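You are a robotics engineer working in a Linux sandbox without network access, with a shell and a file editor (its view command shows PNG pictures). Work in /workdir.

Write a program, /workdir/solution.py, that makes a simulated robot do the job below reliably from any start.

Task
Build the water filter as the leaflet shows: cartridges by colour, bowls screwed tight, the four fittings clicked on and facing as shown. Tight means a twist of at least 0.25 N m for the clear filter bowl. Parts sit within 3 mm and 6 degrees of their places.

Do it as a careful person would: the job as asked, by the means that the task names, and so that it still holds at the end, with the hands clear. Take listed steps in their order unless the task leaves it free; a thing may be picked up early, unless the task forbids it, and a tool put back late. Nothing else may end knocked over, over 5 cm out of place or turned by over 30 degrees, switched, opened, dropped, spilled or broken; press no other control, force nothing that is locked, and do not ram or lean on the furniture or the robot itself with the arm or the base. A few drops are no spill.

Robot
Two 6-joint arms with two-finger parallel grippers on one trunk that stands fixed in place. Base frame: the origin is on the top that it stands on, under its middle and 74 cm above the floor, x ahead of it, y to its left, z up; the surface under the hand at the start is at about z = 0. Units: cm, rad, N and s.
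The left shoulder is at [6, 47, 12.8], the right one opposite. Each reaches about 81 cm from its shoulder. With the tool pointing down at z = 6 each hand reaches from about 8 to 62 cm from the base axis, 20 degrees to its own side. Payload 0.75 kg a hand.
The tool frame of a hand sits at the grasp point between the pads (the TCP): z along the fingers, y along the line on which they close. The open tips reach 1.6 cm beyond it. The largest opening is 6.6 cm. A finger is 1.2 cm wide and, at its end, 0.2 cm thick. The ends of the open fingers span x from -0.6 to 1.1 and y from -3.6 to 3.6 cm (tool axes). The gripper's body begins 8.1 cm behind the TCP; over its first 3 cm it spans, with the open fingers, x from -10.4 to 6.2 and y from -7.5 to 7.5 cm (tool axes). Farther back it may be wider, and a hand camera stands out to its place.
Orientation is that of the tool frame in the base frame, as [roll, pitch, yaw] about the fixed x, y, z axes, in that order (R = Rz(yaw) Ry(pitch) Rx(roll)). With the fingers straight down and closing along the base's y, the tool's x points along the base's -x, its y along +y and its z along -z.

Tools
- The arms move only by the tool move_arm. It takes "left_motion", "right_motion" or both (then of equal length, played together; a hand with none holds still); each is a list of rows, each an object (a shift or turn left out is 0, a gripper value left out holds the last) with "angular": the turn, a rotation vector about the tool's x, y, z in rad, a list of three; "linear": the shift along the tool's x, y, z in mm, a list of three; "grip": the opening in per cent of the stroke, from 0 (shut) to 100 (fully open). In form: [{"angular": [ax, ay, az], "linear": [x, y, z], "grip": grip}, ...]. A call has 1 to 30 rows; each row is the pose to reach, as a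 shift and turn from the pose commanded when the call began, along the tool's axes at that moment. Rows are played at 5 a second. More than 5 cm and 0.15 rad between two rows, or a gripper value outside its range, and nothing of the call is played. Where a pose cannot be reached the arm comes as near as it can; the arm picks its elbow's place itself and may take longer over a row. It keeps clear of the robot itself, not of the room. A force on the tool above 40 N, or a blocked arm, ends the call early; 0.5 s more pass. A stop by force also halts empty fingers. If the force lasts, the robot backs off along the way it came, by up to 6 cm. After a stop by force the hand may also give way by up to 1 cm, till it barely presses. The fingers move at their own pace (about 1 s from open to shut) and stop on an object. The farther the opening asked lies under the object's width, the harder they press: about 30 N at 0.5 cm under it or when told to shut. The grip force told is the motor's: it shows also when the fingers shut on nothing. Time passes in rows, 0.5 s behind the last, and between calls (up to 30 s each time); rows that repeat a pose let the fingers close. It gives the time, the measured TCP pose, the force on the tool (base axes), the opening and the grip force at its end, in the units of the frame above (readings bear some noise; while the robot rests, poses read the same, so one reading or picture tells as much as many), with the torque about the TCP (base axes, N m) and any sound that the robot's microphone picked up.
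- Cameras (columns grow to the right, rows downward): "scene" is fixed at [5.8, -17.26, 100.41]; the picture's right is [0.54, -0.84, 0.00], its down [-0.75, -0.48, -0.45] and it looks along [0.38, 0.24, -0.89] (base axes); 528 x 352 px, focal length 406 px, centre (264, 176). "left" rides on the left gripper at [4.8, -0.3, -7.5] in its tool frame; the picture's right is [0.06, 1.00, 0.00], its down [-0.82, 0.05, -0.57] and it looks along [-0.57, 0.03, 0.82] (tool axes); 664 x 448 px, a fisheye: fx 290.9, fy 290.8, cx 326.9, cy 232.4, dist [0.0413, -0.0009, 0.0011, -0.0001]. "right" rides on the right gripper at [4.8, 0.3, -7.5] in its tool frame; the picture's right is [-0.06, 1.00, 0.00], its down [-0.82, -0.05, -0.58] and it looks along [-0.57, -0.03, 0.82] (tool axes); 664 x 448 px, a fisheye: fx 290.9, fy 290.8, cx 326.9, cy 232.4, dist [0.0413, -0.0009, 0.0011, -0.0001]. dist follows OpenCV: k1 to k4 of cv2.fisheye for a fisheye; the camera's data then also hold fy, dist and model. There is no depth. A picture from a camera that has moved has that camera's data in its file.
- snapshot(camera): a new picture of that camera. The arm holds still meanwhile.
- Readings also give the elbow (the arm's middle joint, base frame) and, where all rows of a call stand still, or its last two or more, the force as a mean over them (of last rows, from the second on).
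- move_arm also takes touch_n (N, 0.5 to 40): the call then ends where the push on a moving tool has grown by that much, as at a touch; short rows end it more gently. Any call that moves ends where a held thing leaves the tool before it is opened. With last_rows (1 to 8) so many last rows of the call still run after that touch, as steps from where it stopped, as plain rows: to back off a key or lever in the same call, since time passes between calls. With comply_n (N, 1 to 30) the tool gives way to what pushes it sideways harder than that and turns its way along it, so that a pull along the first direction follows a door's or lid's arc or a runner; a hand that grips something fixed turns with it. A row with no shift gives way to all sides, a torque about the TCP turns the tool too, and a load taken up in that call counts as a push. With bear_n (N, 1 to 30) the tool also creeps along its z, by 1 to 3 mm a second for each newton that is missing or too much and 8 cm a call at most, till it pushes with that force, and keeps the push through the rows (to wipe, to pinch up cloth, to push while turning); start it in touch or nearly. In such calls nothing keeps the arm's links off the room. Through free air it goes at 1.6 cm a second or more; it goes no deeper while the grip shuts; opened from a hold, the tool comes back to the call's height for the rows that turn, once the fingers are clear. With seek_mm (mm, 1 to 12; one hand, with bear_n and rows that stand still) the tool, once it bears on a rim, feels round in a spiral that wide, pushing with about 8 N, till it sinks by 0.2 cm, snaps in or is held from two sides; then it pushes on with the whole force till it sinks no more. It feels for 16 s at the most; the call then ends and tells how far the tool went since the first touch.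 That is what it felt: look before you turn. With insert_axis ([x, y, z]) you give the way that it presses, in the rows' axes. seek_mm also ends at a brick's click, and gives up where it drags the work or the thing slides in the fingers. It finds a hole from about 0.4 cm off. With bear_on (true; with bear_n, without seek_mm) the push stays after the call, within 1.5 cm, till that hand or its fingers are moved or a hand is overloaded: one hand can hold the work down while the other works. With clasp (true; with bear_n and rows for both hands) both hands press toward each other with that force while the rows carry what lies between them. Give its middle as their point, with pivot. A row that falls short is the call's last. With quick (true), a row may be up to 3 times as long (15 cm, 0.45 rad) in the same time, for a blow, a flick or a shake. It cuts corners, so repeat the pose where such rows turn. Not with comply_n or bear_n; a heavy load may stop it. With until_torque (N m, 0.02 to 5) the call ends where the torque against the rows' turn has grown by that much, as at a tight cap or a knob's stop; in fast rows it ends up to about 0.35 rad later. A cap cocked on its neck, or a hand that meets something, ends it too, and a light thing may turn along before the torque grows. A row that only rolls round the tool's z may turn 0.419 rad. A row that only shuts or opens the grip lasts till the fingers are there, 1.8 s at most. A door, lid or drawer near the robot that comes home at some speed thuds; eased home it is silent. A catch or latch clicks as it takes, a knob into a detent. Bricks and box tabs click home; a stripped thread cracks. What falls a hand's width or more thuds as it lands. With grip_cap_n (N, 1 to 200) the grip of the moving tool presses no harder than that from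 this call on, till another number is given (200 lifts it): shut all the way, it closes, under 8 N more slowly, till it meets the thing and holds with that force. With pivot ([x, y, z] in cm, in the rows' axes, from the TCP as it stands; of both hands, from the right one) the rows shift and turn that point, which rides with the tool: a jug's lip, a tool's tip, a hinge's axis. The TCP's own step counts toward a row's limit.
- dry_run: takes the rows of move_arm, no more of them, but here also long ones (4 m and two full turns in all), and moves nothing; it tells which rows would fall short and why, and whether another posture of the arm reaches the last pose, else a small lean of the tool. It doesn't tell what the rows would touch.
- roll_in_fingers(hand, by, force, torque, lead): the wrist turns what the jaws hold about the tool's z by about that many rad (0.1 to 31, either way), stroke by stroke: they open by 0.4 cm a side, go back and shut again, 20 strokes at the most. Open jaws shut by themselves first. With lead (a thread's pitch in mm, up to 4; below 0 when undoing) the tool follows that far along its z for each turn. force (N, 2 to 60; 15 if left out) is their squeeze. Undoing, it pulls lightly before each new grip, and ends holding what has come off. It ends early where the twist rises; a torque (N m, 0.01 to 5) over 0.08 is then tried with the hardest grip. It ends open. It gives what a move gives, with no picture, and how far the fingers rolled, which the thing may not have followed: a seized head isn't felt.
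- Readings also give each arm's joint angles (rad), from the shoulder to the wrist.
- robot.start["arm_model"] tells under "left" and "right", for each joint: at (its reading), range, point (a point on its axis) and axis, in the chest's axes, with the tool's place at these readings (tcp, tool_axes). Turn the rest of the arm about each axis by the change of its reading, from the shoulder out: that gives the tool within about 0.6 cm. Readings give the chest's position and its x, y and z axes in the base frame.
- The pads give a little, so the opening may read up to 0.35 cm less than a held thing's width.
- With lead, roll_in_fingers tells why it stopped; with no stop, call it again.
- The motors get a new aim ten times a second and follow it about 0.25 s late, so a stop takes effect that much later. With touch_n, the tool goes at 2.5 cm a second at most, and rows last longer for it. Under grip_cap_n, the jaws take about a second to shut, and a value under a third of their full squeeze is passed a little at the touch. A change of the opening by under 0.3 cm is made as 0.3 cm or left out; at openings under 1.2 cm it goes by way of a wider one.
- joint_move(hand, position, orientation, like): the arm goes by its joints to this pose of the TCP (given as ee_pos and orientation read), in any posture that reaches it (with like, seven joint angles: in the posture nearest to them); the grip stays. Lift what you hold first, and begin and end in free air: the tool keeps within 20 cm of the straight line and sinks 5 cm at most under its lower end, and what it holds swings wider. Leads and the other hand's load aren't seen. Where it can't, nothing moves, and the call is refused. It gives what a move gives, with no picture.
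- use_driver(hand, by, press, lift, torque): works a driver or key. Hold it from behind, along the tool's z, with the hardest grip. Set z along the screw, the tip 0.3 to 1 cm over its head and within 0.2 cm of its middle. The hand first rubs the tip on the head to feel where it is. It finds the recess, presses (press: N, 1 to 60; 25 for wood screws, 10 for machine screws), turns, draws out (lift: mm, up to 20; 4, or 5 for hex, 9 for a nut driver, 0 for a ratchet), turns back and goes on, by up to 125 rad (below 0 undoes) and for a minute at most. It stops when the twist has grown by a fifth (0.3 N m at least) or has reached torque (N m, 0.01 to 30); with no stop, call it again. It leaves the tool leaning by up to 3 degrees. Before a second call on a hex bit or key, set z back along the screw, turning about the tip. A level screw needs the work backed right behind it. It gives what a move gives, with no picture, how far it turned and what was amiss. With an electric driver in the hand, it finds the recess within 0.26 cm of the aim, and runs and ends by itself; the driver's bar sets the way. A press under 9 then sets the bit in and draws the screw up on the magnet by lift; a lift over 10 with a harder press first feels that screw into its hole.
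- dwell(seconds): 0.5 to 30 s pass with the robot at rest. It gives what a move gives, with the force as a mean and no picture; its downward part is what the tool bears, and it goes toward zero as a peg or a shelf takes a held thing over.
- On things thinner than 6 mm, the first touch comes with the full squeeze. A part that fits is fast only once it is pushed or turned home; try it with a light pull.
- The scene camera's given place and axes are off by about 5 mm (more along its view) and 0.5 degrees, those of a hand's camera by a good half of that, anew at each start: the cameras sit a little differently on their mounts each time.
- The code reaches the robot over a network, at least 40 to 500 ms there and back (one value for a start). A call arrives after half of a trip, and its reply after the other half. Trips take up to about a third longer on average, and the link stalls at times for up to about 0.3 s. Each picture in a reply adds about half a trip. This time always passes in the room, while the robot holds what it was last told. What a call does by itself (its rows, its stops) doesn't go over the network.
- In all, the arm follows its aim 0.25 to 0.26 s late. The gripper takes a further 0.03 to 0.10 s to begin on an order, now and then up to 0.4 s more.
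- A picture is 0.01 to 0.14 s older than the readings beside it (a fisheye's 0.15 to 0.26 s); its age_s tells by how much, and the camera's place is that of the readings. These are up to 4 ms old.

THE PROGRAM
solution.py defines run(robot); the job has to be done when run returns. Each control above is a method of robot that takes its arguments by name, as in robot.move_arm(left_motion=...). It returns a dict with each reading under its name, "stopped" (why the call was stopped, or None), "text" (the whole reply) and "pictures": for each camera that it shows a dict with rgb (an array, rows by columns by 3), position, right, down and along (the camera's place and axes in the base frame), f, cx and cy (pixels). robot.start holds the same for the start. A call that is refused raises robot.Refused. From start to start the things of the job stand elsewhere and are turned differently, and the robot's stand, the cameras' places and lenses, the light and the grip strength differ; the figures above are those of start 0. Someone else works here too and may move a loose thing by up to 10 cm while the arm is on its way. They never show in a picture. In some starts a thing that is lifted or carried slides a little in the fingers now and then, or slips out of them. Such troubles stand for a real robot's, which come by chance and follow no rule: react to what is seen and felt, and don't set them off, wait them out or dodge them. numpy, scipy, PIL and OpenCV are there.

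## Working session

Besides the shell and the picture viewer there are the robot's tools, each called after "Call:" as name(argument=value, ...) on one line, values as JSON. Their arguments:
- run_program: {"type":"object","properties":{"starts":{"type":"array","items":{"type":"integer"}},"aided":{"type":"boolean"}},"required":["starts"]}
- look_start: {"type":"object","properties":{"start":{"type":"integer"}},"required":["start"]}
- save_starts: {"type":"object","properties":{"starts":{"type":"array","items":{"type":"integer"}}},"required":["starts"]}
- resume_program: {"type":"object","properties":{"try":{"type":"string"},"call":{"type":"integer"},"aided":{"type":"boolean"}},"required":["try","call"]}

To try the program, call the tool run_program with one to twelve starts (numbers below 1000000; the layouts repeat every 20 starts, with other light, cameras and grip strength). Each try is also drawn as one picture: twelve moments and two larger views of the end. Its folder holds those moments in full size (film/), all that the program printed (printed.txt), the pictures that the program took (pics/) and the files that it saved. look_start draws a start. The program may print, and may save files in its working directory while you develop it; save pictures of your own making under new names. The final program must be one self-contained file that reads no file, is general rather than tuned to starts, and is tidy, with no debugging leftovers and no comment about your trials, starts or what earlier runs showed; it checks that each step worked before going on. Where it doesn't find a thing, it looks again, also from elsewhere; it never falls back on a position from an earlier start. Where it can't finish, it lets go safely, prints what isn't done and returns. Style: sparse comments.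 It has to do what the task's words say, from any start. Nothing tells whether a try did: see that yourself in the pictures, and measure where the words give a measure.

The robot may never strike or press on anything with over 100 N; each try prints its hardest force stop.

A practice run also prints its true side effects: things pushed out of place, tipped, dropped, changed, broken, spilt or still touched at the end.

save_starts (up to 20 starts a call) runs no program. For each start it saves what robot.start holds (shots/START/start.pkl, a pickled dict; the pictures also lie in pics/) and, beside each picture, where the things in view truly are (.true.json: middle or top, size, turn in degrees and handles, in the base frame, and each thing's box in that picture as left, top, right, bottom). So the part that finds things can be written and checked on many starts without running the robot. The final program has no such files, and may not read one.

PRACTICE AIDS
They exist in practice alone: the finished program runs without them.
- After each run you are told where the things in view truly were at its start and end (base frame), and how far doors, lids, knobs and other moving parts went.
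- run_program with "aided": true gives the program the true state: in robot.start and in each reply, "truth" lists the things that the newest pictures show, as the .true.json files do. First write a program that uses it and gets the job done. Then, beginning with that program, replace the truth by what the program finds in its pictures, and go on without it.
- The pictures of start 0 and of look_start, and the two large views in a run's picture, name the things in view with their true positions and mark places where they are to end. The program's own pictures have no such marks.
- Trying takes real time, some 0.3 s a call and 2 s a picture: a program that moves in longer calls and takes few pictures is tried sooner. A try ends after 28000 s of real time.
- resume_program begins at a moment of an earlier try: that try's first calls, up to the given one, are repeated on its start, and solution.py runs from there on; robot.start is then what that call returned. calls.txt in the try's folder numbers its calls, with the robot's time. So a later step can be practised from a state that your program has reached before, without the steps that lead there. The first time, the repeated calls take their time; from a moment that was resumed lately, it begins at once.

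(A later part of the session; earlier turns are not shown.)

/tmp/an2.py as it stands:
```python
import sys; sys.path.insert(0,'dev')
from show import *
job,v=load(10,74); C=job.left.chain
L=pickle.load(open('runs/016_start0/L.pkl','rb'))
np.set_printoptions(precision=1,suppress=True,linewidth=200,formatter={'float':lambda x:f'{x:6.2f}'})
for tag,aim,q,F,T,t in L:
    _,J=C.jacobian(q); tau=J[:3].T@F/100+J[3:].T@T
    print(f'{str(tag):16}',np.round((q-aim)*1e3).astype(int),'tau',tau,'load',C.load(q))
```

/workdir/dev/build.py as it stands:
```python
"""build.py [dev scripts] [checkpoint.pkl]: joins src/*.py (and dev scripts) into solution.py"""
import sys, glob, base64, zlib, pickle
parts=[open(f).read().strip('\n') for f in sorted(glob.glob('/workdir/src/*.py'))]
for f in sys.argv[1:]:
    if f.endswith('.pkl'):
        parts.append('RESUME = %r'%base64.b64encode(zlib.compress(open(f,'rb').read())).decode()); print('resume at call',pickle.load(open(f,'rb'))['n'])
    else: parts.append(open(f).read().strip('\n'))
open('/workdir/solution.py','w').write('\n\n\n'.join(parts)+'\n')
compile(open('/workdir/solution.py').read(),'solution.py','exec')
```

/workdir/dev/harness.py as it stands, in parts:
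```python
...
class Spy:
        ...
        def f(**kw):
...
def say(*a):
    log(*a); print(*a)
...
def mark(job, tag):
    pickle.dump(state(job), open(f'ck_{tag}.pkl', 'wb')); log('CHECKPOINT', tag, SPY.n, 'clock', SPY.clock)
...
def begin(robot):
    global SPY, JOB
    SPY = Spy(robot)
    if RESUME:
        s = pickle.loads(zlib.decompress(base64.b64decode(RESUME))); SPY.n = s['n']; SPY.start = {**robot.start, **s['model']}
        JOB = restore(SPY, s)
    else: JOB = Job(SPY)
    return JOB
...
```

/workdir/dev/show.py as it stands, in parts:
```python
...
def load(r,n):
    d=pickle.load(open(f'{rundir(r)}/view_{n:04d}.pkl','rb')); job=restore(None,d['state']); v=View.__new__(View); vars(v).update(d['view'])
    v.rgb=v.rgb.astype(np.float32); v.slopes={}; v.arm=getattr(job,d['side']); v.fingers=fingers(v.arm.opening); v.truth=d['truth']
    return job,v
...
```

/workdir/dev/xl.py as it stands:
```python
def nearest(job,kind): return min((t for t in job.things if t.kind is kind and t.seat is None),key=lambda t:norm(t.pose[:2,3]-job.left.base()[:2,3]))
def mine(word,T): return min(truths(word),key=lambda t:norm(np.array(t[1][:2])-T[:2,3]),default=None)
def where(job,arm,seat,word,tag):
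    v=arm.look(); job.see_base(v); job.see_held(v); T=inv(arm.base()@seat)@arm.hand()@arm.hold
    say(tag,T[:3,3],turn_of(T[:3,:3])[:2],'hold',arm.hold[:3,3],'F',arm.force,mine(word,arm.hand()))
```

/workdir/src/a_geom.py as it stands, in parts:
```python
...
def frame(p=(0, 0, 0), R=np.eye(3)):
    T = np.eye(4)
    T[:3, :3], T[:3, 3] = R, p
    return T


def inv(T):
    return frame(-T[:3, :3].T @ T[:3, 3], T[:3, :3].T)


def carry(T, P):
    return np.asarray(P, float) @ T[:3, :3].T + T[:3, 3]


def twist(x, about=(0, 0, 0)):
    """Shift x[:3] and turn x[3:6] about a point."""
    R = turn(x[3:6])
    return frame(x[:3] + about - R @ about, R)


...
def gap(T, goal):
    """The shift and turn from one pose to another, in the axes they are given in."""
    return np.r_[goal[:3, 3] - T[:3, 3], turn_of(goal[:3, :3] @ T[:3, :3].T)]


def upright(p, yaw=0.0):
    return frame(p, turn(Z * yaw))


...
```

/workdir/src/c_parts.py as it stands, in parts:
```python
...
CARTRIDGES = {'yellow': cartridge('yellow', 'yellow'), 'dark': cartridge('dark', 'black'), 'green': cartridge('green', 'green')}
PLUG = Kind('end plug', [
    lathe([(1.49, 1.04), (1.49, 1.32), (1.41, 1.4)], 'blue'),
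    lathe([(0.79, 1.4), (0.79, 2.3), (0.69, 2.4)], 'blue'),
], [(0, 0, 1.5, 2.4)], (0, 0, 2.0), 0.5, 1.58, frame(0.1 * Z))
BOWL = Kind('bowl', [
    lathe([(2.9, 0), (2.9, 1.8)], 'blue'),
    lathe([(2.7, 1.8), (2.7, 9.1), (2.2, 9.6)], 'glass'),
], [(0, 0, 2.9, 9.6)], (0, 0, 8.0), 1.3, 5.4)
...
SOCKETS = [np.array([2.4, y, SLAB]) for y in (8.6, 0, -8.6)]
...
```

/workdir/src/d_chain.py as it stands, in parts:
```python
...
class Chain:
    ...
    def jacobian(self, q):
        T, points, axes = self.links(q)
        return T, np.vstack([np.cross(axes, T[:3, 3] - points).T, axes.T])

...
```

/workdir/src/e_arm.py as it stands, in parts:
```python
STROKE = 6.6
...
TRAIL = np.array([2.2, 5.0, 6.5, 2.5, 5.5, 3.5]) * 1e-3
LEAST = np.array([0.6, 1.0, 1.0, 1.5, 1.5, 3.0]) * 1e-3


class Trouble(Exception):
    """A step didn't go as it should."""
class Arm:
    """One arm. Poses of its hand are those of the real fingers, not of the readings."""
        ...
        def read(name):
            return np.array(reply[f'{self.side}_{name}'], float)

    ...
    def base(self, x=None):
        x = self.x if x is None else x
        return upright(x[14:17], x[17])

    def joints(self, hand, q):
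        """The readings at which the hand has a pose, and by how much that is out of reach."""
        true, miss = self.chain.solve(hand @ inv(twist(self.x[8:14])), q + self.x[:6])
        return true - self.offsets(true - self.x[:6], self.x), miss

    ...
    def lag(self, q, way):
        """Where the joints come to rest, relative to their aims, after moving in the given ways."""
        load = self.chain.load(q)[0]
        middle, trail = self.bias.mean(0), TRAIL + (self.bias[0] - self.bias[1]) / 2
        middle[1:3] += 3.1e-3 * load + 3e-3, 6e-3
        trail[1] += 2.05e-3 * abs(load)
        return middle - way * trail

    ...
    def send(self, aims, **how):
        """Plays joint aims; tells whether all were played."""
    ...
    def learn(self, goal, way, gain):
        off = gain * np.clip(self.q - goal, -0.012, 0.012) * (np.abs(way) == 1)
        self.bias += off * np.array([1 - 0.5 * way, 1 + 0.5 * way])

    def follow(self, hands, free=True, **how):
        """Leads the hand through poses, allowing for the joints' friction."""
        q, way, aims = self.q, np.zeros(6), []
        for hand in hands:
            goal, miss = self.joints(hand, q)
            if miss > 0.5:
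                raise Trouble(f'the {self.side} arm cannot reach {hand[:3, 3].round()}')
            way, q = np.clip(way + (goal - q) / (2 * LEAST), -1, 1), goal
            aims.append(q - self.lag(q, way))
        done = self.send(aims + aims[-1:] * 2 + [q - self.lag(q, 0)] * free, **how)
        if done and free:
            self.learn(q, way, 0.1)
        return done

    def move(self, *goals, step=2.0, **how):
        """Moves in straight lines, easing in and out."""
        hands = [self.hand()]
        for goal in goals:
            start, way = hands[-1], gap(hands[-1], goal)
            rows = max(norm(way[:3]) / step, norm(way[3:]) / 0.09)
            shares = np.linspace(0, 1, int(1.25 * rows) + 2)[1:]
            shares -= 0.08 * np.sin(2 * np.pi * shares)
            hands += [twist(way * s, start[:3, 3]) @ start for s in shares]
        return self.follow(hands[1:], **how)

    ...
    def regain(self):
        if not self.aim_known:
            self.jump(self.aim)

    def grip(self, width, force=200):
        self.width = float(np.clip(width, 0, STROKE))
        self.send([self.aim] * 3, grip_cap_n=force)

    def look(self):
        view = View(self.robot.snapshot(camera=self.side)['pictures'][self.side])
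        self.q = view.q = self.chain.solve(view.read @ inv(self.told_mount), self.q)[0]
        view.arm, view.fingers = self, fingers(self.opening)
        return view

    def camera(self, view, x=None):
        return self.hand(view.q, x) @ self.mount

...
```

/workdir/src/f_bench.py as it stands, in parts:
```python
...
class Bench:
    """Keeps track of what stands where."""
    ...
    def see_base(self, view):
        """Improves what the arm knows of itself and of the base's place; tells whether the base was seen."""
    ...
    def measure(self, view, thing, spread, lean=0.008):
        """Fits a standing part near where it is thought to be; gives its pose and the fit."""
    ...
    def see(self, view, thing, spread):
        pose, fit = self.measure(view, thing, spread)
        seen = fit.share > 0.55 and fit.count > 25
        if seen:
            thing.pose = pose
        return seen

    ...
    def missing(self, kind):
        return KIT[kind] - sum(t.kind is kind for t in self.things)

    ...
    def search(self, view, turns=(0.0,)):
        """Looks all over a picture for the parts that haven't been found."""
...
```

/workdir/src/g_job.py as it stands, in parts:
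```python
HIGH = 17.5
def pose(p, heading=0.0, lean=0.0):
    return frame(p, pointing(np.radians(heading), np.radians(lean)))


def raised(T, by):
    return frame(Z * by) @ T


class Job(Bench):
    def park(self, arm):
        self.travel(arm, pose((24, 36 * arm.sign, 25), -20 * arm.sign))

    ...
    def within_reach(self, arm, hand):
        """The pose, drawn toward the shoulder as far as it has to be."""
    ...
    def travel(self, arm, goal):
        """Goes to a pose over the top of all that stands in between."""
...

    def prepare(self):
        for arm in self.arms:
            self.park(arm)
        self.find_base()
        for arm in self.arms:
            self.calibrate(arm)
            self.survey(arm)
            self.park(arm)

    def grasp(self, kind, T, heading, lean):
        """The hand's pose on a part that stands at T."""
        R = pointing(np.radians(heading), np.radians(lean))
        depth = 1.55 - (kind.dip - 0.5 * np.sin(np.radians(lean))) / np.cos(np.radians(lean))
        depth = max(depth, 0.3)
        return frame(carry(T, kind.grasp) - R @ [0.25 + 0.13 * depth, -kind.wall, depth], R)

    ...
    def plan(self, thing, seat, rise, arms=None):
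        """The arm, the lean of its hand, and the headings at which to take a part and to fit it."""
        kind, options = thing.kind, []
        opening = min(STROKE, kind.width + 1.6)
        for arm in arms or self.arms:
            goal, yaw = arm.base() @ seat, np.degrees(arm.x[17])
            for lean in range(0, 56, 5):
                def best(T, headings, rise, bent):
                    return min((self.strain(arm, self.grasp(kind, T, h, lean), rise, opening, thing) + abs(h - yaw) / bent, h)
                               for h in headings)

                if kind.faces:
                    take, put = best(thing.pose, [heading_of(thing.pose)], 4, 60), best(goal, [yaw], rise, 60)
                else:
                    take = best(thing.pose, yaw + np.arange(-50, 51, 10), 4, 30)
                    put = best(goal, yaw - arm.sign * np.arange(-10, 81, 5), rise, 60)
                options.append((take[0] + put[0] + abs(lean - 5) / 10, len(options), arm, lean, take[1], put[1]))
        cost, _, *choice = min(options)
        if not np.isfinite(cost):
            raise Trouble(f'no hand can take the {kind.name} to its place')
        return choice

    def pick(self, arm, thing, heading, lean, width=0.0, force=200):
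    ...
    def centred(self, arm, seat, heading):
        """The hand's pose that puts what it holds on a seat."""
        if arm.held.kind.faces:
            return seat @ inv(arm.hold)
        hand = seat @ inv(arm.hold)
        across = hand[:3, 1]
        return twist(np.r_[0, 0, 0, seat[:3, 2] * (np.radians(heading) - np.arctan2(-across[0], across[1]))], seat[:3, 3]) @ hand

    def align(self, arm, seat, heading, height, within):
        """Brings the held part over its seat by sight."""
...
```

```bash
cd /workdir; sed -i 's/015_start0/016_start0/; s/str(tag):12/str(tag):16/' /tmp/an2.py; python3 /tmp/an2.py
```

```text
(3, 'free')      [-1 23 12 -2 -3 -2] tau [ -0.08   0.10  -0.66  -0.04  -0.73   0.01] load [  8.88   3.49]
(3, 10)          [-1 -4 16 -1 -7 -2] tau [ -0.52  -3.95  -2.21  -0.17  -0.05  -0.02] load [  8.86   3.47]
(3, 10, 'd')     [ 0 -4 17 -4 -7 -1] tau [  0.11  -4.12  -1.94   0.02   0.28  -0.03] load [  8.86   3.47]
(3, 18)          [ -1 -21   6  -3  -5  -2] tau [ -0.39  -9.96  -6.14  -0.14  -0.59   0.00] load [  8.87   3.47]
(3, 18, 'd')     [  0 -23   8  -4  -8  -1] tau [  0.02  -8.73  -4.40  -0.05   0.30  -0.03] load [  8.87   3.47]
(3, 26)          [ -2 -39  -5  -1  -2  -3] tau [  0.23 -15.23  -9.26  -0.12  -0.93   0.03] load [  8.88   3.47]
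(3, 26, 'd')     [ -3 -42   2   1 -10  -5] tau [  0.24 -13.42  -6.95  -0.03   0.29   0.02] load [  8.87   3.47]
(40, 'free')     [-3 23 10 -8 -6  5] tau [  0.24   0.61  -0.20   0.06  -0.24   0.04] load [  7.10   3.31]
(40, 10)         [-2 -2 -5 -3  1 -1] tau [  0.03  -5.38  -3.39  -0.23  -0.55   0.07] load [  7.12   3.30]
(40, 10, 'd')    [-2 -3 -3 -7 -3  2] tau [ -0.26  -4.70  -2.79  -0.28  -0.45   0.00] load [  7.11   3.30]
(40, 18)         [ -1 -21 -11 -18  -6  12] tau [ -0.22  -9.23  -4.91  -0.44  -0.86   0.03] load [  7.11   3.29]
(40, 18, 'd')    [ -1 -21 -10 -25  -9  16] tau [  0.48  -9.12  -5.27  -0.44  -1.09   0.00] load [  7.11   3.29]
(40, 26)         [ -1 -40 -18 -26 -14  15] tau [  0.50 -13.13 -10.96  -0.88  -2.85   0.07] load [  7.11   3.29]
(40, 26, 'd')    [ -1 -42 -14 -30 -19  17] tau [ -0.41 -12.52  -9.89  -0.95  -2.46   0.01] load [  7.10   3.29]
(25, 'free')     [  2  60 -45   5  26  -7] tau [ -0.36   1.64   1.43   0.15   0.96  -0.05] load [  9.81   3.59]
(25, 10)         [  3  13 -21  -4   8  -3] tau [ -1.79  -1.87   0.92  -0.64   2.78   0.04] load [  9.78   3.60]
(25, 10, 'd')    [  1  17 -30   0  14  -7] tau [ -0.18  -4.30  -1.95  -0.52   0.29   0.01] load [  9.79   3.60]
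(25, 18)         [  3 -15 -14 -10  -3   1] tau [ -0.80  -6.25  -1.85  -0.94   1.80  -0.01] load [  9.77   3.60]
(25, 18, 'd')    [  3 -13 -19  -8   1   1] tau [ -0.29  -8.41  -4.32  -1.08  -0.20   0.05] load [  9.77   3.60]
(25, 26)         [  4 -31 -33 -15   3  -4] tau [ -0.46 -10.72  -3.79  -1.25   2.29   0.05] load [  9.78   3.60]
(25, 26, 'd')    [  3 -28 -40 -15   7  -7] tau [  0.60 -13.57  -6.81  -1.36  -0.10   0.03] load [  9.78   3.60]
```

```bash
cd /workdir
python3 - <<'E'
p='src/e_arm.py'; s=open(p).read()
s=s.replace("LEAST = np.array([0.6, 1.0, 1.0, 1.5, 1.5, 3.0]) * 1e-3\n","LEAST = np.array([0.6, 1.0, 1.0, 1.5, 1.5, 3.0]) * 1e-3\nSTIFFNESS = np.array([300, 240, 350, 80, 130, 80]) * 100  # N cm per rad\n")
a=s.index("    def follow("); b=s.index("    def move(")
s=s[:a]+'''    def course(self, hands):
        """The aims that lead the hand through poses against the joints' friction; where and how the joints arrive."""
        q, way, aims = self.q, np.zeros(6), []
        for hand in hands:
            goal, miss = self.joints(hand, q)
            if miss > 0.5:
                raise Trouble(f'the {self.side} arm cannot reach {hand[:3, 3].round()}')
            way, q = np.clip(way + (goal - q) / (2 * LEAST), -1, 1), goal
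            aims.append(q - self.lag(q, way))
        return aims, q, way

    def follow(self, hands, free=True, **how):
        aims, q, way = self.course(hands)
        done = self.send(aims + aims[-1:] * 2 + [q - self.lag(q, 0)], **how)
        if done and free:
            self.learn(q, way, 0.1)
        return done

    def give(self, q, force, torque=0.0):
        """How far the joints yield when the hand pushes straight down and twists about the upright."""
        return self.chain.jacobian(q)[1].T @ np.r_[-force * Z, 100 * torque * Z] / STIFFNESS

    def press(self, goal, force):
        """Pushes straight down toward a pose, up to a force, and eases off again."""
        start = self.hand()
        shares = np.linspace(0, 1, 9)[1:]
        aims, q, _ = self.course([twist(gap(start, goal) * s, start[:3, 3]) @ start for s in shares])
        give, rest = self.give(q, force), q - self.lag(q, 0)
        rising = [aim + s * give for aim, s in zip(aims, shares)]
        return self.send(rising + rising[-1:] * 3 + [rest + give / 2, rest])

'''+s[b:]
open(p,'w').write(s)
p='src/g_job.py'; s=open(p).read()
s=s.replace("for lean in range(0, 56, 5)","for lean in range(0, 51, 5)")
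open(p,'w').write(s)
E
cat > dev/x1.py <<'E'
def run(robot):
    job = begin(robot)
    for k in (2,1,0):
        kind=list(CARTRIDGES.values())[k]; t=nearest(job,kind); seat=frame(SOCKETS[k])
        arm,lean,take,put=job.plan(t,seat,2.5,[job.left]); say('plan',lean,take,put)
        job.pick(arm,t,take,lean,0,200)
        arm.move(raised(arm.hand(),2.5),step=0.8)
        job.travel(arm,raised(job.centred(arm,arm.base()@seat,put),3.3))
        goal=job.align(arm,seat,put,2.4,0.05)
        arm.move(raised(job.centred(arm,arm.base()@seat,put),1.2),step=0.4,free=False)
        where(job,arm,seat,'cartridge','in')
        for F in (6,12,20):
            arm.press(raised(job.centred(arm,arm.base()@seat,put),0.3 if F==6 else 0),F)
            where(job,arm,seat,'cartridge',F)
        arm.grip(kind.width+1.6); arm.held=None; t.seat=seat
        arm.move(raised(arm.hand(),4),step=0.8)
        v=arm.look(); job.see_base(v); p,f=job.measure(v,t,0.2,0.02); say('after',(inv(arm.base()@seat)@p)[:3,3],f.share,mine('cartridge',arm.hand()))
        mark(job,f'cart{k}')
    for k in (2,1,0):
        kind=PLUG; t=nearest(job,kind); seat=frame(SOCKETS[k]+(7.8-1.04)*Z)
        arm,lean,take,put=job.plan(t,seat,2.0,[job.left]); say('plan',lean,take,put)
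        job.pick(arm,t,take,lean,0,200)
        arm.move(raised(arm.hand(),2.5),step=0.8)
        job.travel(arm,raised(job.centred(arm,arm.base()@seat,put),2.5))
        goal=job.align(arm,seat,put,1.5,0.05)
        arm.move(raised(job.centred(arm,arm.base()@seat,put),0.6),step=0.4,free=False)
        where(job,arm,seat,'plug','in')
        for F in (3,8,15):
            arm.press(raised(job.centred(arm,arm.base()@seat,put),0),F)
            where(job,arm,seat,'plug',F)
        arm.grip(kind.width+1.6); arm.held=None; t.seat=seat
        arm.move(raised(arm.hand(),2),step=0.8)
        v=arm.look(); job.see_base(v); p,f=job.measure(v,t,0.2,0.02); say('after',(inv(arm.base()@seat)@p)[:3,3],f.share,mine('plug',arm.hand()))
        mark(job,f'plug{k}')
E
sed -i "s/say(tag,T\[:3,3\],turn_of(T\[:3,:3\])\[:2\],'hold',arm.hold\[:3,3\],'F',arm.force,mine(word,arm.hand()))/say(tag,T[:3,3],turn_of(T[:3,:3])[:2],arm.hold[:3,3],(mine(word,arm.hand()) or [0])[1:])/" dev/xl.py
python3 dev/build.py dev/harness.py dev/xl.py dev/x1.py /tmp/ck13.pkl
```

```text
resume at call 141
```

Call:
resume_program(try="013_start0", call=141, aided=true)

```text
start 0: the program ran to its end; ended at 612 s after 190 calls; force stops 0; side effects: none; picture: runs/017_start0/film.png
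truly, at the start (base frame, cm): water filter base middle [40.4, -2.5, 3.3], turned -89.0 degrees; red seal ring middle [26.7, 30.7, 2.0], turned -89.0 degrees; yellow filter cartridge middle [43.3, 23.6, 4.9], turned -89.0 degrees; blue end plug middle [35.2, 30.9, 2.3], turned -89.0 degrees; red seal ring middle [26.8, 23.2, 2.0], turned -89.0 degrees; black filter cartridge middle [43.2, 31.1, 4.9], turned -89.0 degrees; blue end plug middle [35.3, 23.4, 2.3], turned -89.0 degrees; red seal ring middle [27.0, 15.7, 2.0], turned -89.0 degrees; green filter cartridge middle [43.5, 16.1, 4.9], turned -89.0 degrees; blue end plug middle [35.5, 15.9, 2.3], turned -89.0 degrees; clear filter bowl middle [43.8, -22.4, 5.8], turned -89.0 degrees; clear filter bowl middle [44.1, -32.4, 5.8], turned -89.0 degrees; clear filter bowl middle [35.1, -36.1, 5.8], turned -89.0 degrees; grey inlet elbow middle [27.2, 6.0, 2.6], turned -89.0 degrees; filter gauge middle [27.4, -3.8, 3.7], turned -89.0 degrees; red filter lever middle [27.7, -12.3, 2.5], turned -89.0 degrees
truly, at the end (base frame, cm): water filter base middle [40.4, -2.5, 3.3], turned -89.0 degrees; red seal ring middle [42.6, 6.2, 3.8], turned -87.0 degrees; yellow filter cartridge middle [42.6, 6.2, 7.5], turned -109.0 degrees; blue end plug middle [42.7, 6.2, 11.6], turned -104.0 degrees; red seal ring middle [42.8, -2.4, 3.8], turned -132.0 degrees; black filter cartridge middle [42.8, -2.4, 7.5], turned -124.0 degrees; blue end plug middle [42.8, -2.4, 11.6], turned -129.0 degrees; red seal ring middle [43.0, -11.0, 3.8], turned -146.0 degrees; green filter cartridge middle [43.0, -11.0, 7.5], turned -144.0 degrees; blue end plug middle [43.0, -11.0, 11.6], turned -141.0 degrees; clear filter bowl middle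 [43.8, -22.4, 5.8], turned -89.0 degrees; clear filter bowl middle [44.1, -32.4, 5.8], turned -89.0 degrees; clear filter bowl middle [35.1, -36.1, 5.8], turned -89.0 degrees; grey inlet elbow middle [27.2, 6.0, 2.6], turned -89.0 degrees; filter gauge middle [27.4, -3.8, 3.7], turned -89.0 degrees; red filter lever middle [27.7, -12.3, 2.5], turned -89.0 degrees
-144.0, 0)
after [-0.05  0.1   0.05] 0.8218390804597702 ('green filter cartridge', [43.0, -11.0, 7.5], -144.0, 0)
plan 35 1.0055030288367999 -33.9944969711632
in [-0.02 -0.02  1.12] [0.01 0.02] [4.16 0.04 5.29] ([42.9, -2.5, 8.6], -124.0, 1)
6 [-0.01 -0.04  1.11] [-0.    0.01] [4.25 0.04 5.22] ([42.9, -2.5, 8.6], -124.0, 1)
12 [-0.07  0.02  0.1 ] [0.01 0.04] [4.44 0.04 5.05] ([42.9, -2.5, 7.6], -124.0, 2)
20 [-0.06  0.03  0.04] [-0.   -0.01] [4.38 0.03 5.09] ([42.8, -2.4, 7.5], -124.0, 0)
after [-0.07  0.05  0.03] 0.7828571428571428 ('black filter cartridge', [42.8, -2.4, 7.5], -124.0, 0)
plan 15 1.0159478769524064 -18.984052123047594
in [-0.04 -0.03  1.14] [0. 0.] [1.89 0.02 6.22] ([42.6, 6.1, 8.6], -109.0, 0)
6 [-0.09  0.06  0.34] [0.   0.01] [1.94 0.01 6.19] ([42.6, 6.2, 7.8], -109.0, 0)
12 [-0.09  0.04  0.07] [-0. -0.] [1.96 0.01 6.19] ([42.6, 6.2, 7.6], -109.0, 0)
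20 [-0.08  0.04  0.02] [-0.    0.01] [ 1.96 -0.01  6.18] ([42.6, 6.2, 7.5], -109.0, 0)
after [-0.06  0.02 -0.01] 0.8380281690140845 ('yellow filter cartridge', [42.6, 6.2, 7.5], -109.0, 0)
plan 50 1.0637004298181736 -53.93629957018182
in [ 0.07 -0.09  0.83] [0.01 0.  ] [1.88 0.04 2.73] ([43.1, -11.1, 12.4], -142.0, 2)
3 [ 0.02 -0.01  0.71] [-0.   -0.01] [1.88 0.04 2.72] ([43.0, -11.0, 12.2], -141.0, 1)
8 [-0.12  0.1   0.28] [0.01 0.01] [1.93 0.02 2.62] ([43.0, -11.0, 11.8], -142.0, 1)
15 [-0.02 -0.01  0.09] [-0.   -0.02] [1.89 0.03 2.69] ([43.0, -11.0, 11.6], -141.0, 0)
after [-0.06  0.04  0.11] 0.974025974025974 ('blue end plug', [43.0, -11.0, 11.6], -141.0, 0)
plan 35 1.0029711868338431 -38.99702881316615
in [ 0.15 -0.14  0.92] [-0.01 -0.01] [1.62 0.02 2.91] ([43.0, -2.6, 12.4], -129.0, 1)
3 [ 0.14 -0.23  0.57] [-0.   -0.02] [1.62 0.02 2.91] ([43.0, -2.7, 12.1], -129.0, 1)
8 [0.07 0.01 0.29] [-0. -0.] [1.62 0.01 2.91] ([42.9, -2.4, 11.8], -129.0, 0)
15 [-0.03  0.03  0.07] [-0. -0.] [ 1.61 -0.01  2.9 ] ([42.8, -2.4, 11.6], -129.0, 0)
after [-0.04  0.04  0.1 ] 0.987012987012987 ('blue end plug', [42.8, -2.4, 11.6], -129.0, 0)
plan 20 1.0045749284584211 -13.995425071541579
in [ 0.07 -0.11  0.86] [-0.   -0.01] [1.17 0.02 2.96] ([42.8, 6.1, 12.4], -104.0, 1)
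3 [ 0.1  -0.12  0.41] [-0.01 -0.01] [1.16 0.01 2.97] ([42.8, 6.1, 11.9], -104.0, 1)
8 [ 0.05 -0.1   0.38] [-0.01 -0.01] [1.16 0.   2.97] ([42.7, 6.1, 11.9], -104.0, 1)
15 [-0.03  0.02  0.09] [ 0. -0.] [1.15 0.02 2.96] ([42.6, 6.2, 11.6], -104.0, 0)
after [-0.04 -0.    0.12] 0.8974358974358975 ('blue end plug', [42.7, 6.2, 11.6], -104.0, 0)
```

```bash
cd /workdir; cat runs/017_start0/printed.txt | cut -c1-150 | head -30; grep -i 'sound\|click' runs/017_start0/log.txt | cut -c1-250
```

```text
plan 50 0.980489865316519 -54.01951013468348
in [-0.04  0.12  1.12] [0.01 0.01] [5.21 0.07 4.37] ([43.0, -11.0, 8.6], -144.0, 1)
6 [-0.03  0.04  0.65] [0.01 0.03] [5.35 0.06 4.17] ([43.1, -11.1, 8.1], -144.0, 2)
12 [-0.06  0.09  0.57] [ 0.   -0.01] [5.34 0.05 4.2 ] ([43.0, -11.0, 8.1], -144.0, 0)
20 [-0.05  0.04  0.05] [ 0. -0.] [5.3  0.04 4.19] ([43.0, -11.0, 7.5], -144.0, 0)
after [-0.05  0.1   0.05] 0.8218390804597702 ('green filter cartridge', [43.0, -11.0, 7.5], -144.0, 0)
plan 35 1.0055030288367999 -33.9944969711632
in [-0.02 -0.02  1.12] [0.01 0.02] [4.16 0.04 5.29] ([42.9, -2.5, 8.6], -124.0, 1)
6 [-0.01 -0.04  1.11] [-0.    0.01] [4.25 0.04 5.22] ([42.9, -2.5, 8.6], -124.0, 1)
12 [-0.07  0.02  0.1 ] [0.01 0.04] [4.44 0.04 5.05] ([42.9, -2.5, 7.6], -124.0, 2)
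20 [-0.06  0.03  0.04] [-0.   -0.01] [4.38 0.03 5.09] ([42.8, -2.4, 7.5], -124.0, 0)
after [-0.07  0.05  0.03] 0.7828571428571428 ('black filter cartridge', [42.8, -2.4, 7.5], -124.0, 0)
plan 15 1.0159478769524064 -18.984052123047594
in [-0.04 -0.03  1.14] [0. 0.] [1.89 0.02 6.22] ([42.6, 6.1, 8.6], -109.0, 0)
6 [-0.09  0.06  0.34] [0.   0.01] [1.94 0.01 6.19] ([42.6, 6.2, 7.8], -109.0, 0)
12 [-0.09  0.04  0.07] [-0. -0.] [1.96 0.01 6.19] ([42.6, 6.2, 7.6], -109.0, 0)
20 [-0.08  0.04  0.02] [-0.    0.01] [ 1.96 -0.01  6.18] ([42.6, 6.2, 7.5], -109.0, 0)
after [-0.06  0.02 -0.01] 0.8380281690140845 ('yellow filter cartridge', [42.6, 6.2, 7.5], -109.0, 0)
plan 50 1.0637004298181736 -53.93629957018182
in [ 0.07 -0.09  0.83] [0.01 0.  ] [1.88 0.04 2.73] ([43.1, -11.1, 12.4], -142.0, 2)
3 [ 0.02 -0.01  0.71] [-0.   -0.01] [1.88 0.04 2.72] ([43.0, -11.0, 12.2], -141.0, 1)
8 [-0.12  0.1   0.28] [0.01 0.01] [1.93 0.02 2.62] ([43.0, -11.0, 11.8], -142.0, 1)
15 [-0.02 -0.01  0.09] [-0.   -0.02] [1.89 0.03 2.69] ([43.0, -11.0, 11.6], -141.0, 0)
after [-0.06  0.04  0.11] 0.974025974025974 ('blue end plug', [43.0, -11.0, 11.6], -141.0, 0)
plan 35 1.0029711868338431 -38.99702881316615
in [ 0.15 -0.14  0.92] [-0.01 -0.01] [1.62 0.02 2.91] ([43.0, -2.6, 12.4], -129.0, 1)
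3 [ 0.14 -0.23  0.57] [-0.   -0.02] [1.62 0.02 2.91] ([43.0, -2.7, 12.1], -129.0, 1)
8 [0.07 0.01 0.29] [-0. -0.] [1.62 0.01 2.91] ([42.9, -2.4, 11.8], -129.0, 0)
15 [-0.03  0.03  0.07] [-0. -0.] [ 1.61 -0.01  2.9 ] ([42.8, -2.4, 11.6], -129.0, 0)
after [-0.04  0.04  0.1 ] 0.987012987012987 ('blue end plug', [42.8, -2.4, 11.6], -129.0, 0)
```

```bash
cd /workdir; cp runs/017_start0/ck_plug0.pkl /tmp/ck17.pkl
cat > dev/x1.py <<'E'
def run(robot):
    job = begin(robot); job.park(job.left); job.right.bias*=0
    for k in (2,):
        kind=BOWL; t=nearest(job,kind); seat=frame(SOCKETS[k])
        arm,lean,take,put=job.plan(t,seat,10,[job.right]); say('plan',lean,take,put)
        job.pick(arm,t,take,lean,0,200)
        arm.move(raised(arm.hand(),2.5),step=0.8)
        job.travel(arm,raised(job.centred(arm,arm.base()@seat,put),10.5))
        job.align(arm,seat,put,10,0.15)
        arm.move(raised(job.centred(arm,arm.base()@seat,put),2.5),step=1.0)
        job.align(arm,seat,put,2.0,0.05)
        for F in (2,6):
            arm.press(raised(job.centred(arm,arm.base()@seat,put),0.9),F)
            where(job,arm,seat,'bowl',F)
        mark(job,'bowl_on')
        h=1.0
        for s in range(10):
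            if s:
                arm.grip(STROKE); arm.regain()
                arm.follow([job.grasp(BOWL,raised(arm.base()@seat,h),a,lean) for a in np.linspace(put-50,put+50,14)])
                arm.grip(0,20); arm.hold=inv(arm.hand())@raised(arm.base()@seat,h)
            angles=np.linspace(put+50,put-50,24) if s else np.linspace(put,put-50,12)
            start=arm.hand(); axis=carry(arm.base()@seat,(0,0,0))
            aims,q,way=arm.course([twist(np.r_[0,0,0,0,0,np.radians(a-angles[0])],axis)@start for a in angles[1:]])
            done=arm.send([a+arm.give(q,5) for a in aims+aims[-1:]],until_torque=0.35)
            T=inv(arm.base()@seat)@arm.hand()@arm.hold; h=T[2,3]
            say('stroke',s,done,arm.reply['stopped'],T[:3,3],np.degrees(gap(start,arm.hand())[5]).round(),arm.force,arm.torque)
            v=arm.look(); say('    ',mine('bowl',arm.hand())[1:])
            arm.send([arm.q-arm.lag(arm.q,0)]*2)
            if not done: break
        arm.grip(STROKE); arm.held=None; t.seat=raised(seat,h)
        arm.move(raised(arm.hand(),4),step=0.8)
        v=arm.look(); job.see_base(v); p,f=job.measure(v,t,0.2,0.02); say('after',(inv(arm.base()@seat)@p)[:3,3],f.share,mine('bowl',arm.hand()))
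        mark(job,f'bowl{k}')
E
python3 dev/build.py dev/harness.py dev/xl.py dev/x1.py /tmp/ck17.pkl
```

```text
resume at call 331
```

Call:
resume_program(try="017_start0", call=331, aided=true)

```text
start 0: the program crashed; ended at 626 s after 4 calls; force stops 0; side effects: none; picture: runs/018_start0/film.png
truly, at the start (base frame, cm): water filter base middle [40.4, -2.5, 3.3], turned -89.0 degrees; red seal ring middle [26.7, 30.7, 2.0], turned -89.0 degrees; yellow filter cartridge middle [43.3, 23.6, 4.9], turned -89.0 degrees; blue end plug middle [35.2, 30.9, 2.3], turned -89.0 degrees; red seal ring middle [26.8, 23.2, 2.0], turned -89.0 degrees; black filter cartridge middle [43.2, 31.1, 4.9], turned -89.0 degrees; blue end plug middle [35.3, 23.4, 2.3], turned -89.0 degrees; red seal ring middle [27.0, 15.7, 2.0], turned -89.0 degrees; green filter cartridge middle [43.5, 16.1, 4.9], turned -89.0 degrees; blue end plug middle [35.5, 15.9, 2.3], turned -89.0 degrees; clear filter bowl middle [43.8, -22.4, 5.8], turned -89.0 degrees; clear filter bowl middle [44.1, -32.4, 5.8], turned -89.0 degrees; clear filter bowl middle [35.1, -36.1, 5.8], turned -89.0 degrees; grey inlet elbow middle [27.2, 6.0, 2.6], turned -89.0 degrees; filter gauge middle [27.4, -3.8, 3.7], turned -89.0 degrees; red filter lever middle [27.7, -12.3, 2.5], turned -89.0 degrees
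truly, at the end (base frame, cm): water filter base middle [40.4, -2.5, 3.3], turned -89.0 degrees; red seal ring middle [42.6, 6.2, 3.8], turned -87.0 degrees; yellow filter cartridge middle [42.6, 6.2, 7.5], turned -109.0 degrees; blue end plug middle [42.7, 6.2, 11.6], turned -104.0 degrees; red seal ring middle [42.8, -2.4, 3.8], turned -132.0 degrees; black filter cartridge middle [42.8, -2.4, 7.5], turned -124.0 degrees; blue end plug middle [42.8, -2.4, 11.6], turned -129.0 degrees; red seal ring middle [43.0, -11.0, 3.8], turned -146.0 degrees; green filter cartridge middle [43.0, -11.0, 7.5], turned -144.0 degrees; blue end plug middle [43.0, -11.0, 11.6], turned -141.0 degrees; clear filter bowl middle [38.3, -23.9, 5.8], turned -89.0 degrees; clear filter bowl middle [44.1, -32.4, 5.8], turned -89.0 degrees; clear filter bowl middle [35.1, -36.1, 5.8], turned -89.0 degrees; grey inlet elbow middle [27.2, 6.0, 2.6], turned -89.0 degrees; filter gauge middle [27.4, -3.8, 3.7], turned -89.0 degrees; red filter lever middle [27.7, -12.3, 2.5], turned -89.0 degrees
plan 20 0.9443738306661762 10.944373830666176
Traceback (most recent call last):
  File "solution.py", line 1067, in run
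    job.pick(arm,t,take,lean,0,200)
    ~~~~~~~~^^^^^^^^^^^^^^^^^^^^^^^
  File "solution.py", line 949, in pick
    raise Trouble(f'the {kind.name} is not where it was')
<run_path>.Trouble: the bowl is not where it was
```

```bash
cd /workdir; grep -v settle runs/018_start0/log.txt | cut -c1-260; python3 dev/show.py 18 -s 0.5 -c 5
```

```text
  # 332 move_arm 4  [42.22, 5.47, 16.58] F [6.1, -9.3, 3.4] T [0.3, 0.15, 0.11] o 3.15 0.0  
  # 333 move_arm 26  [24.74, 36.08, 25.09] F [-0.6, -0.5, -1.0] T [0.05, 0.07, 0.08] o 3.15 0.1  
plan 20 0.9443738306661762 10.944373830666176
  # 334 move_arm 21  [43.6, -22.01, 13.66] F [1.4, 0.4, -0.1] T [0.05, 0.09, 0.01] o 6.6 0.1  
  # 335 snapshot right 1
      fit 335 base 0.89 46 |x|=0.4 
      fit 335 bowl 0.00 0 |x|=0.0 [0. 0. 0. 0. 0. 0.]
```

View /workdir/v/a.png

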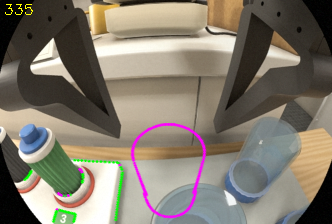

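```bash
cd /workdir
python3 - <<'E'
p='src/g_job.py'; s=open(p).read()
s=s.replace('''    def prepare(self):''','''    def refind(self, arm, thing):
        """Looks round the place where a part was last seen."""
        self.things.remove(thing)
        for x, y in ((0, 0), (-7, 0), (6, 0), (0, 9), (0, -9)):
            self.travel(arm, self.within_reach(arm, pose(np.r_[thing.pose[:2, 3] + (x - 2, y), HIGH + 2])))
            view = arm.look()
            self.see_base(view)
            self.search(view)
            if not self.missing(thing.kind):
                return self.things[-1]

    def prepare(self):''')
open(p,'w').write(s)
p='dev/x1.py'; s=open(p).read()
s=s.replace('''        job.pick(arm,t,take,lean,0,200)
''','''        try: job.pick(arm,t,take,lean,0,200)
        except Trouble as e:
            t=job.refind(arm,t); arm,lean,take,put=job.plan(t,seat,10,[job.right]); say('plan',lean,take,put,t.pose[:3,3]); job.pick(arm,t,take,lean,0,200)
''')
open(p,'w').write(s)
E
python3 dev/build.py dev/harness.py dev/xl.py dev/x1.py /tmp/ck17.pkl
```

```text
resume at call 331
```

Call:
resume_program(try="017_start0", call=331, aided=true)

```text
start 0: the program crashed; ended at 635 s after 9 calls; force stops 0; side effects: none; picture: runs/019_start0/film.png
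truly, at the start (base frame, cm): water filter base middle [40.4, -2.5, 3.3], turned -89.0 degrees; red seal ring middle [26.7, 30.7, 2.0], turned -89.0 degrees; yellow filter cartridge middle [43.3, 23.6, 4.9], turned -89.0 degrees; blue end plug middle [35.2, 30.9, 2.3], turned -89.0 degrees; red seal ring middle [26.8, 23.2, 2.0], turned -89.0 degrees; black filter cartridge middle [43.2, 31.1, 4.9], turned -89.0 degrees; blue end plug middle [35.3, 23.4, 2.3], turned -89.0 degrees; red seal ring middle [27.0, 15.7, 2.0], turned -89.0 degrees; green filter cartridge middle [43.5, 16.1, 4.9], turned -89.0 degrees; blue end plug middle [35.5, 15.9, 2.3], turned -89.0 degrees; clear filter bowl middle [43.8, -22.4, 5.8], turned -89.0 degrees; clear filter bowl middle [44.1, -32.4, 5.8], turned -89.0 degrees; clear filter bowl middle [35.1, -36.1, 5.8], turned -89.0 degrees; grey inlet elbow middle [27.2, 6.0, 2.6], turned -89.0 degrees; filter gauge middle [27.4, -3.8, 3.7], turned -89.0 degrees; red filter lever middle [27.7, -12.3, 2.5], turned -89.0 degrees
truly, at the end (base frame, cm): water filter base middle [40.4, -2.5, 3.3], turned -89.0 degrees; red seal ring middle [42.6, 6.2, 3.8], turned -87.0 degrees; yellow filter cartridge middle [42.6, 6.2, 7.5], turned -109.0 degrees; blue end plug middle [42.7, 6.2, 11.6], turned -104.0 degrees; red seal ring middle [42.8, -2.4, 3.8], turned -132.0 degrees; black filter cartridge middle [42.8, -2.4, 7.5], turned -124.0 degrees; blue end plug middle [42.8, -2.4, 11.6], turned -129.0 degrees; red seal ring middle [43.0, -11.0, 3.8], turned -146.0 degrees; green filter cartridge middle [43.0, -11.0, 7.5], turned -144.0 degrees; blue end plug middle [43.0, -11.0, 11.6], turned -141.0 degrees; clear filter bowl middle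 [38.3, -23.9, 5.8], turned -89.0 degrees; clear filter bowl middle [44.1, -32.4, 5.8], turned -89.0 degrees; clear filter bowl middle [35.1, -36.1, 5.8], turned -89.0 degrees; grey inlet elbow middle [27.2, 6.0, 2.6], turned -89.0 degrees; filter gauge middle [27.4, -3.8, 3.7], turned -89.0 degrees; red filter lever middle [27.7, -12.3, 2.5], turned -89.0 degrees
plan 20 0.9443738306661762 10.944373830666176
plan 20 0.9585533491802537 10.958553349180253 [ 37.74 -24.23   0.56]
Traceback (most recent call last):
  File "solution.py", line 1078, in run
    try: job.pick(arm,t,take,lean,0,200)
         ~~~~~~~~^^^^^^^^^^^^^^^^^^^^^^^
  File "solution.py", line 960, in pick
    raise Trouble(f'the {kind.name} is not where it was')
<run_path>.Trouble: the bowl is not where it was

During handling of the above exception, another exception occurred:

Traceback (most recent call last):
  File "solution.py", line 1080, in run
    t=job.refind(arm,t); arm,lean,take,put=job.plan(t,seat,10,[job.right]); say('plan',lean,take,put,t.pose[:3,3]); job.pick(arm,t,take,lean,0,200)
                                                                                                                    ~~~~~~~~^^^^^^^^^^^^^^^^^^^^^^^
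  File "solution.py", line 960, in pick
    raise Trouble(f'the {kind.name} is not where it was')
<run_path>.Trouble: the bowl is not where it was
```

```bash
cd /workdir; grep -v settle runs/019_start0/log.txt | cut -c1-260; python3 dev/show.py 19 -s 0.5 -c 5
```

```text
  # 332 move_arm 4  [42.24, 5.48, 16.59] F [6.0, -10.0, 3.4] T [0.29, 0.1, 0.1] o 3.15 0.1  
  # 333 move_arm 26  [24.74, 36.05, 25.09] F [-2.1, 0.4, -3.9] T [0.06, -0.07, 0.04] o 3.15 0.0  
plan 20 0.9443738306661762 10.944373830666176
  # 334 move_arm 21  [43.49, -22.13, 13.65] F [-2.6, -2.5, -3.0] T [-0.04, 0.01, -0.03] o 6.6 0.1  
  # 335 snapshot right 1
      fit 335 base 0.92 48 |x|=0.6 
      fit 335 bowl 0.01 1 |x|=0.2 [-0.12  0.21 -0.04 -0.02 -0.01  0.  ]
  # 336 move_arm 5  [43.32, -22.09, 16.1] F [-4.4, -3.2, -4.0] T [0.13, -0.07, 0.01] o 6.6 0.0  
  # 337 move_arm 8  [41.59, -22.09, 19.83] F [-0.7, -1.2, -2.6] T [0.16, -0.15, -0.03] o 6.6 0.0  
  # 338 snapshot right 2
      fit 338 base 0.91 148 |x|=0.8 
      fit 338 bowl 0.78 73 |x|=1.7 [ 0.13 -0.02 -1.69  0.08  0.1   0.  ]
plan 20 0.9585533491802537 10.958553349180253 [ 37.74 -24.23   0.56]
  # 339 move_arm 10  [37.74, -23.48, 13.25] F [-0.2, -1.2, -1.0] T [0.03, 0.05, 0.02] o 6.6 0.1  
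  # 340 snapshot right 3
      fit 340 base 0.96 123 |x|=0.7 
      fit 340 bowl 0.46 78 |x|=1.4 [0.35 0.11 1.09 0.7  0.36 0.  ]
```

View /workdir/v/a.png

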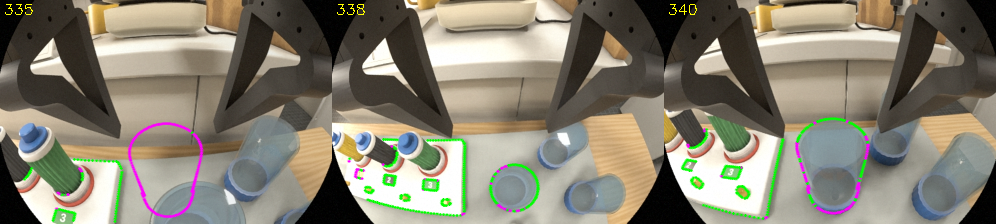

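```bash
cd /workdir; python3 dev/show.py 19 338 340 -s 2.2 -c 2 --crop 180 200 620 448; python3 - <<'E'
import sys; sys.path.insert(0,'dev')
from show import *
job,v=load(19,340); a=job.right
print(a.x, np.sqrt(np.diag(a.doubt)), job.left.x)
print([(t.kind.name,t.pose[:3,3]) for t in job.things if t.seat is None])
print(a.camera(v)[:3,3], a.mount_share, job.left.mount_share)
E
```

```text
[-0.01  0.    0.   -0.01  0.03  0.   -0.   -0.   -0.08  0.02  0.05 -0.   -0.    0.   40.08 -2.78  0.9   0.02] [0.02 0.   0.01 0.   0.   0.01 0.   0.   0.06 0.06 0.08 0.   0.   0.01 1.02 0.79 0.15 0.02] [-0.   -0.   -0.    0.02  0.03 -0.04  0.   -0.   -0.13  0.04  0.17 -0.    0.    0.   39.7  -2.78  1.14  0.02]
[('lever', array([ 28.05, -12.47,   1.1 ])), ('gauge', array([26.6 , -4.  ,  1.02])), ('inlet elbow', array([26.41,  5.28,  1.1 ])), ('spout', array([ 31.55, -24.43,   0.99])), ('bowl', array([ 43.53, -32.71,   1.  ])), ('bowl', array([ 34.66, -36.43,   0.87])), ('bowl', array([ 37.74, -24.23,   0.56]))]
[ 30.68 -24.06  18.19] 1.0 0.9846153846153847
```

View /workdir/v/a.png

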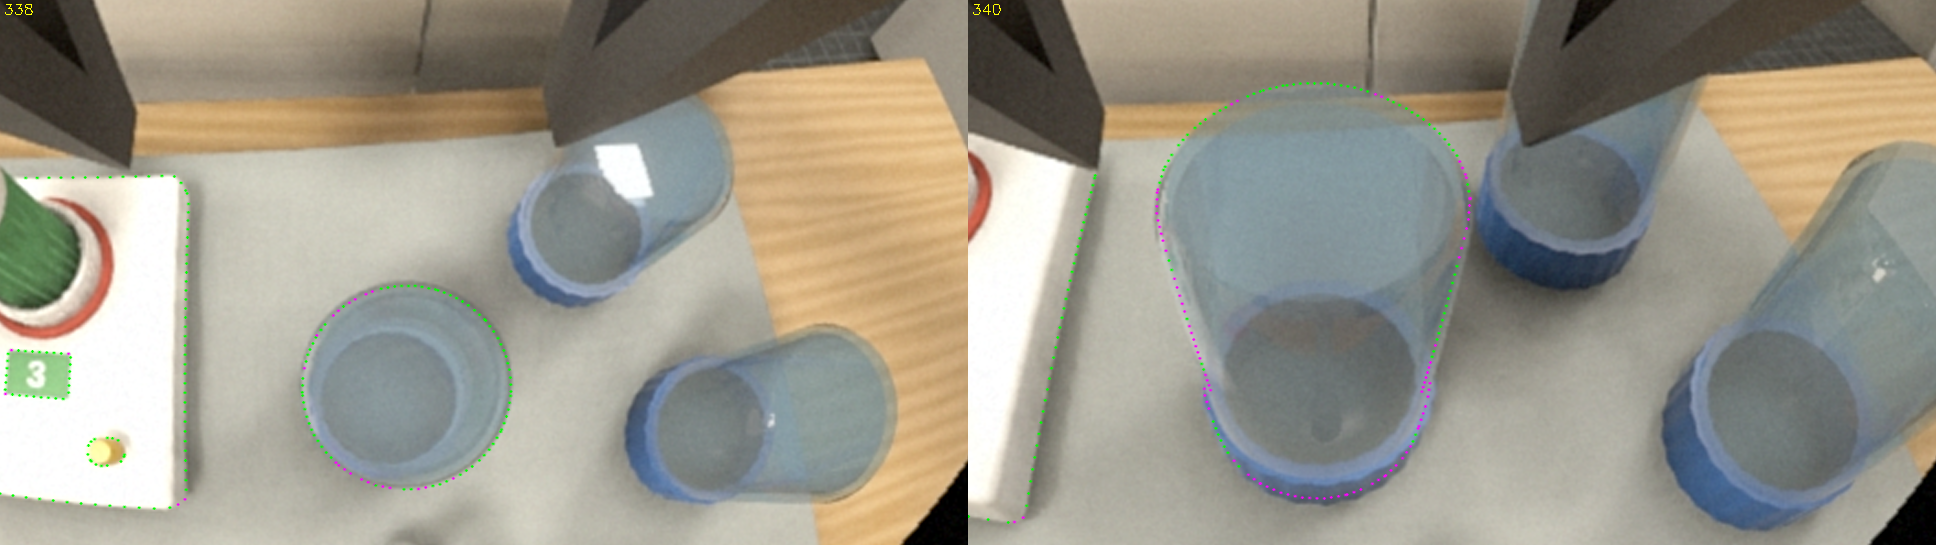

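```bash
cd /workdir; sed -i 's/seen = fit.share > 0.55 and fit.count > 25/seen = fit.share > 0.4 and fit.count > 25/; s/seen = fit.share > 0.4 and fit.count > 25\n        if seen:\n            arm.hold/XX/' src/f_bench.py; python3 - <<'E'
p='dev/x1.py'; s=open(p).read()
s=s.replace("def run(robot):\n","_sh=Bench.see_held\nBench.see_held=lambda s,v: _sh(s,v,0.1) or True\ndef run(robot):\n")
s=s.replace("t=job.refind(arm,t);","t=job.refind(arm,t); t.pose[2,3]=arm.x[16];")
open(p,'w').write(s)
E
python3 dev/build.py dev/harness.py dev/xl.py dev/x1.py /tmp/ck17.pkl
```

```text
resume at call 331
```

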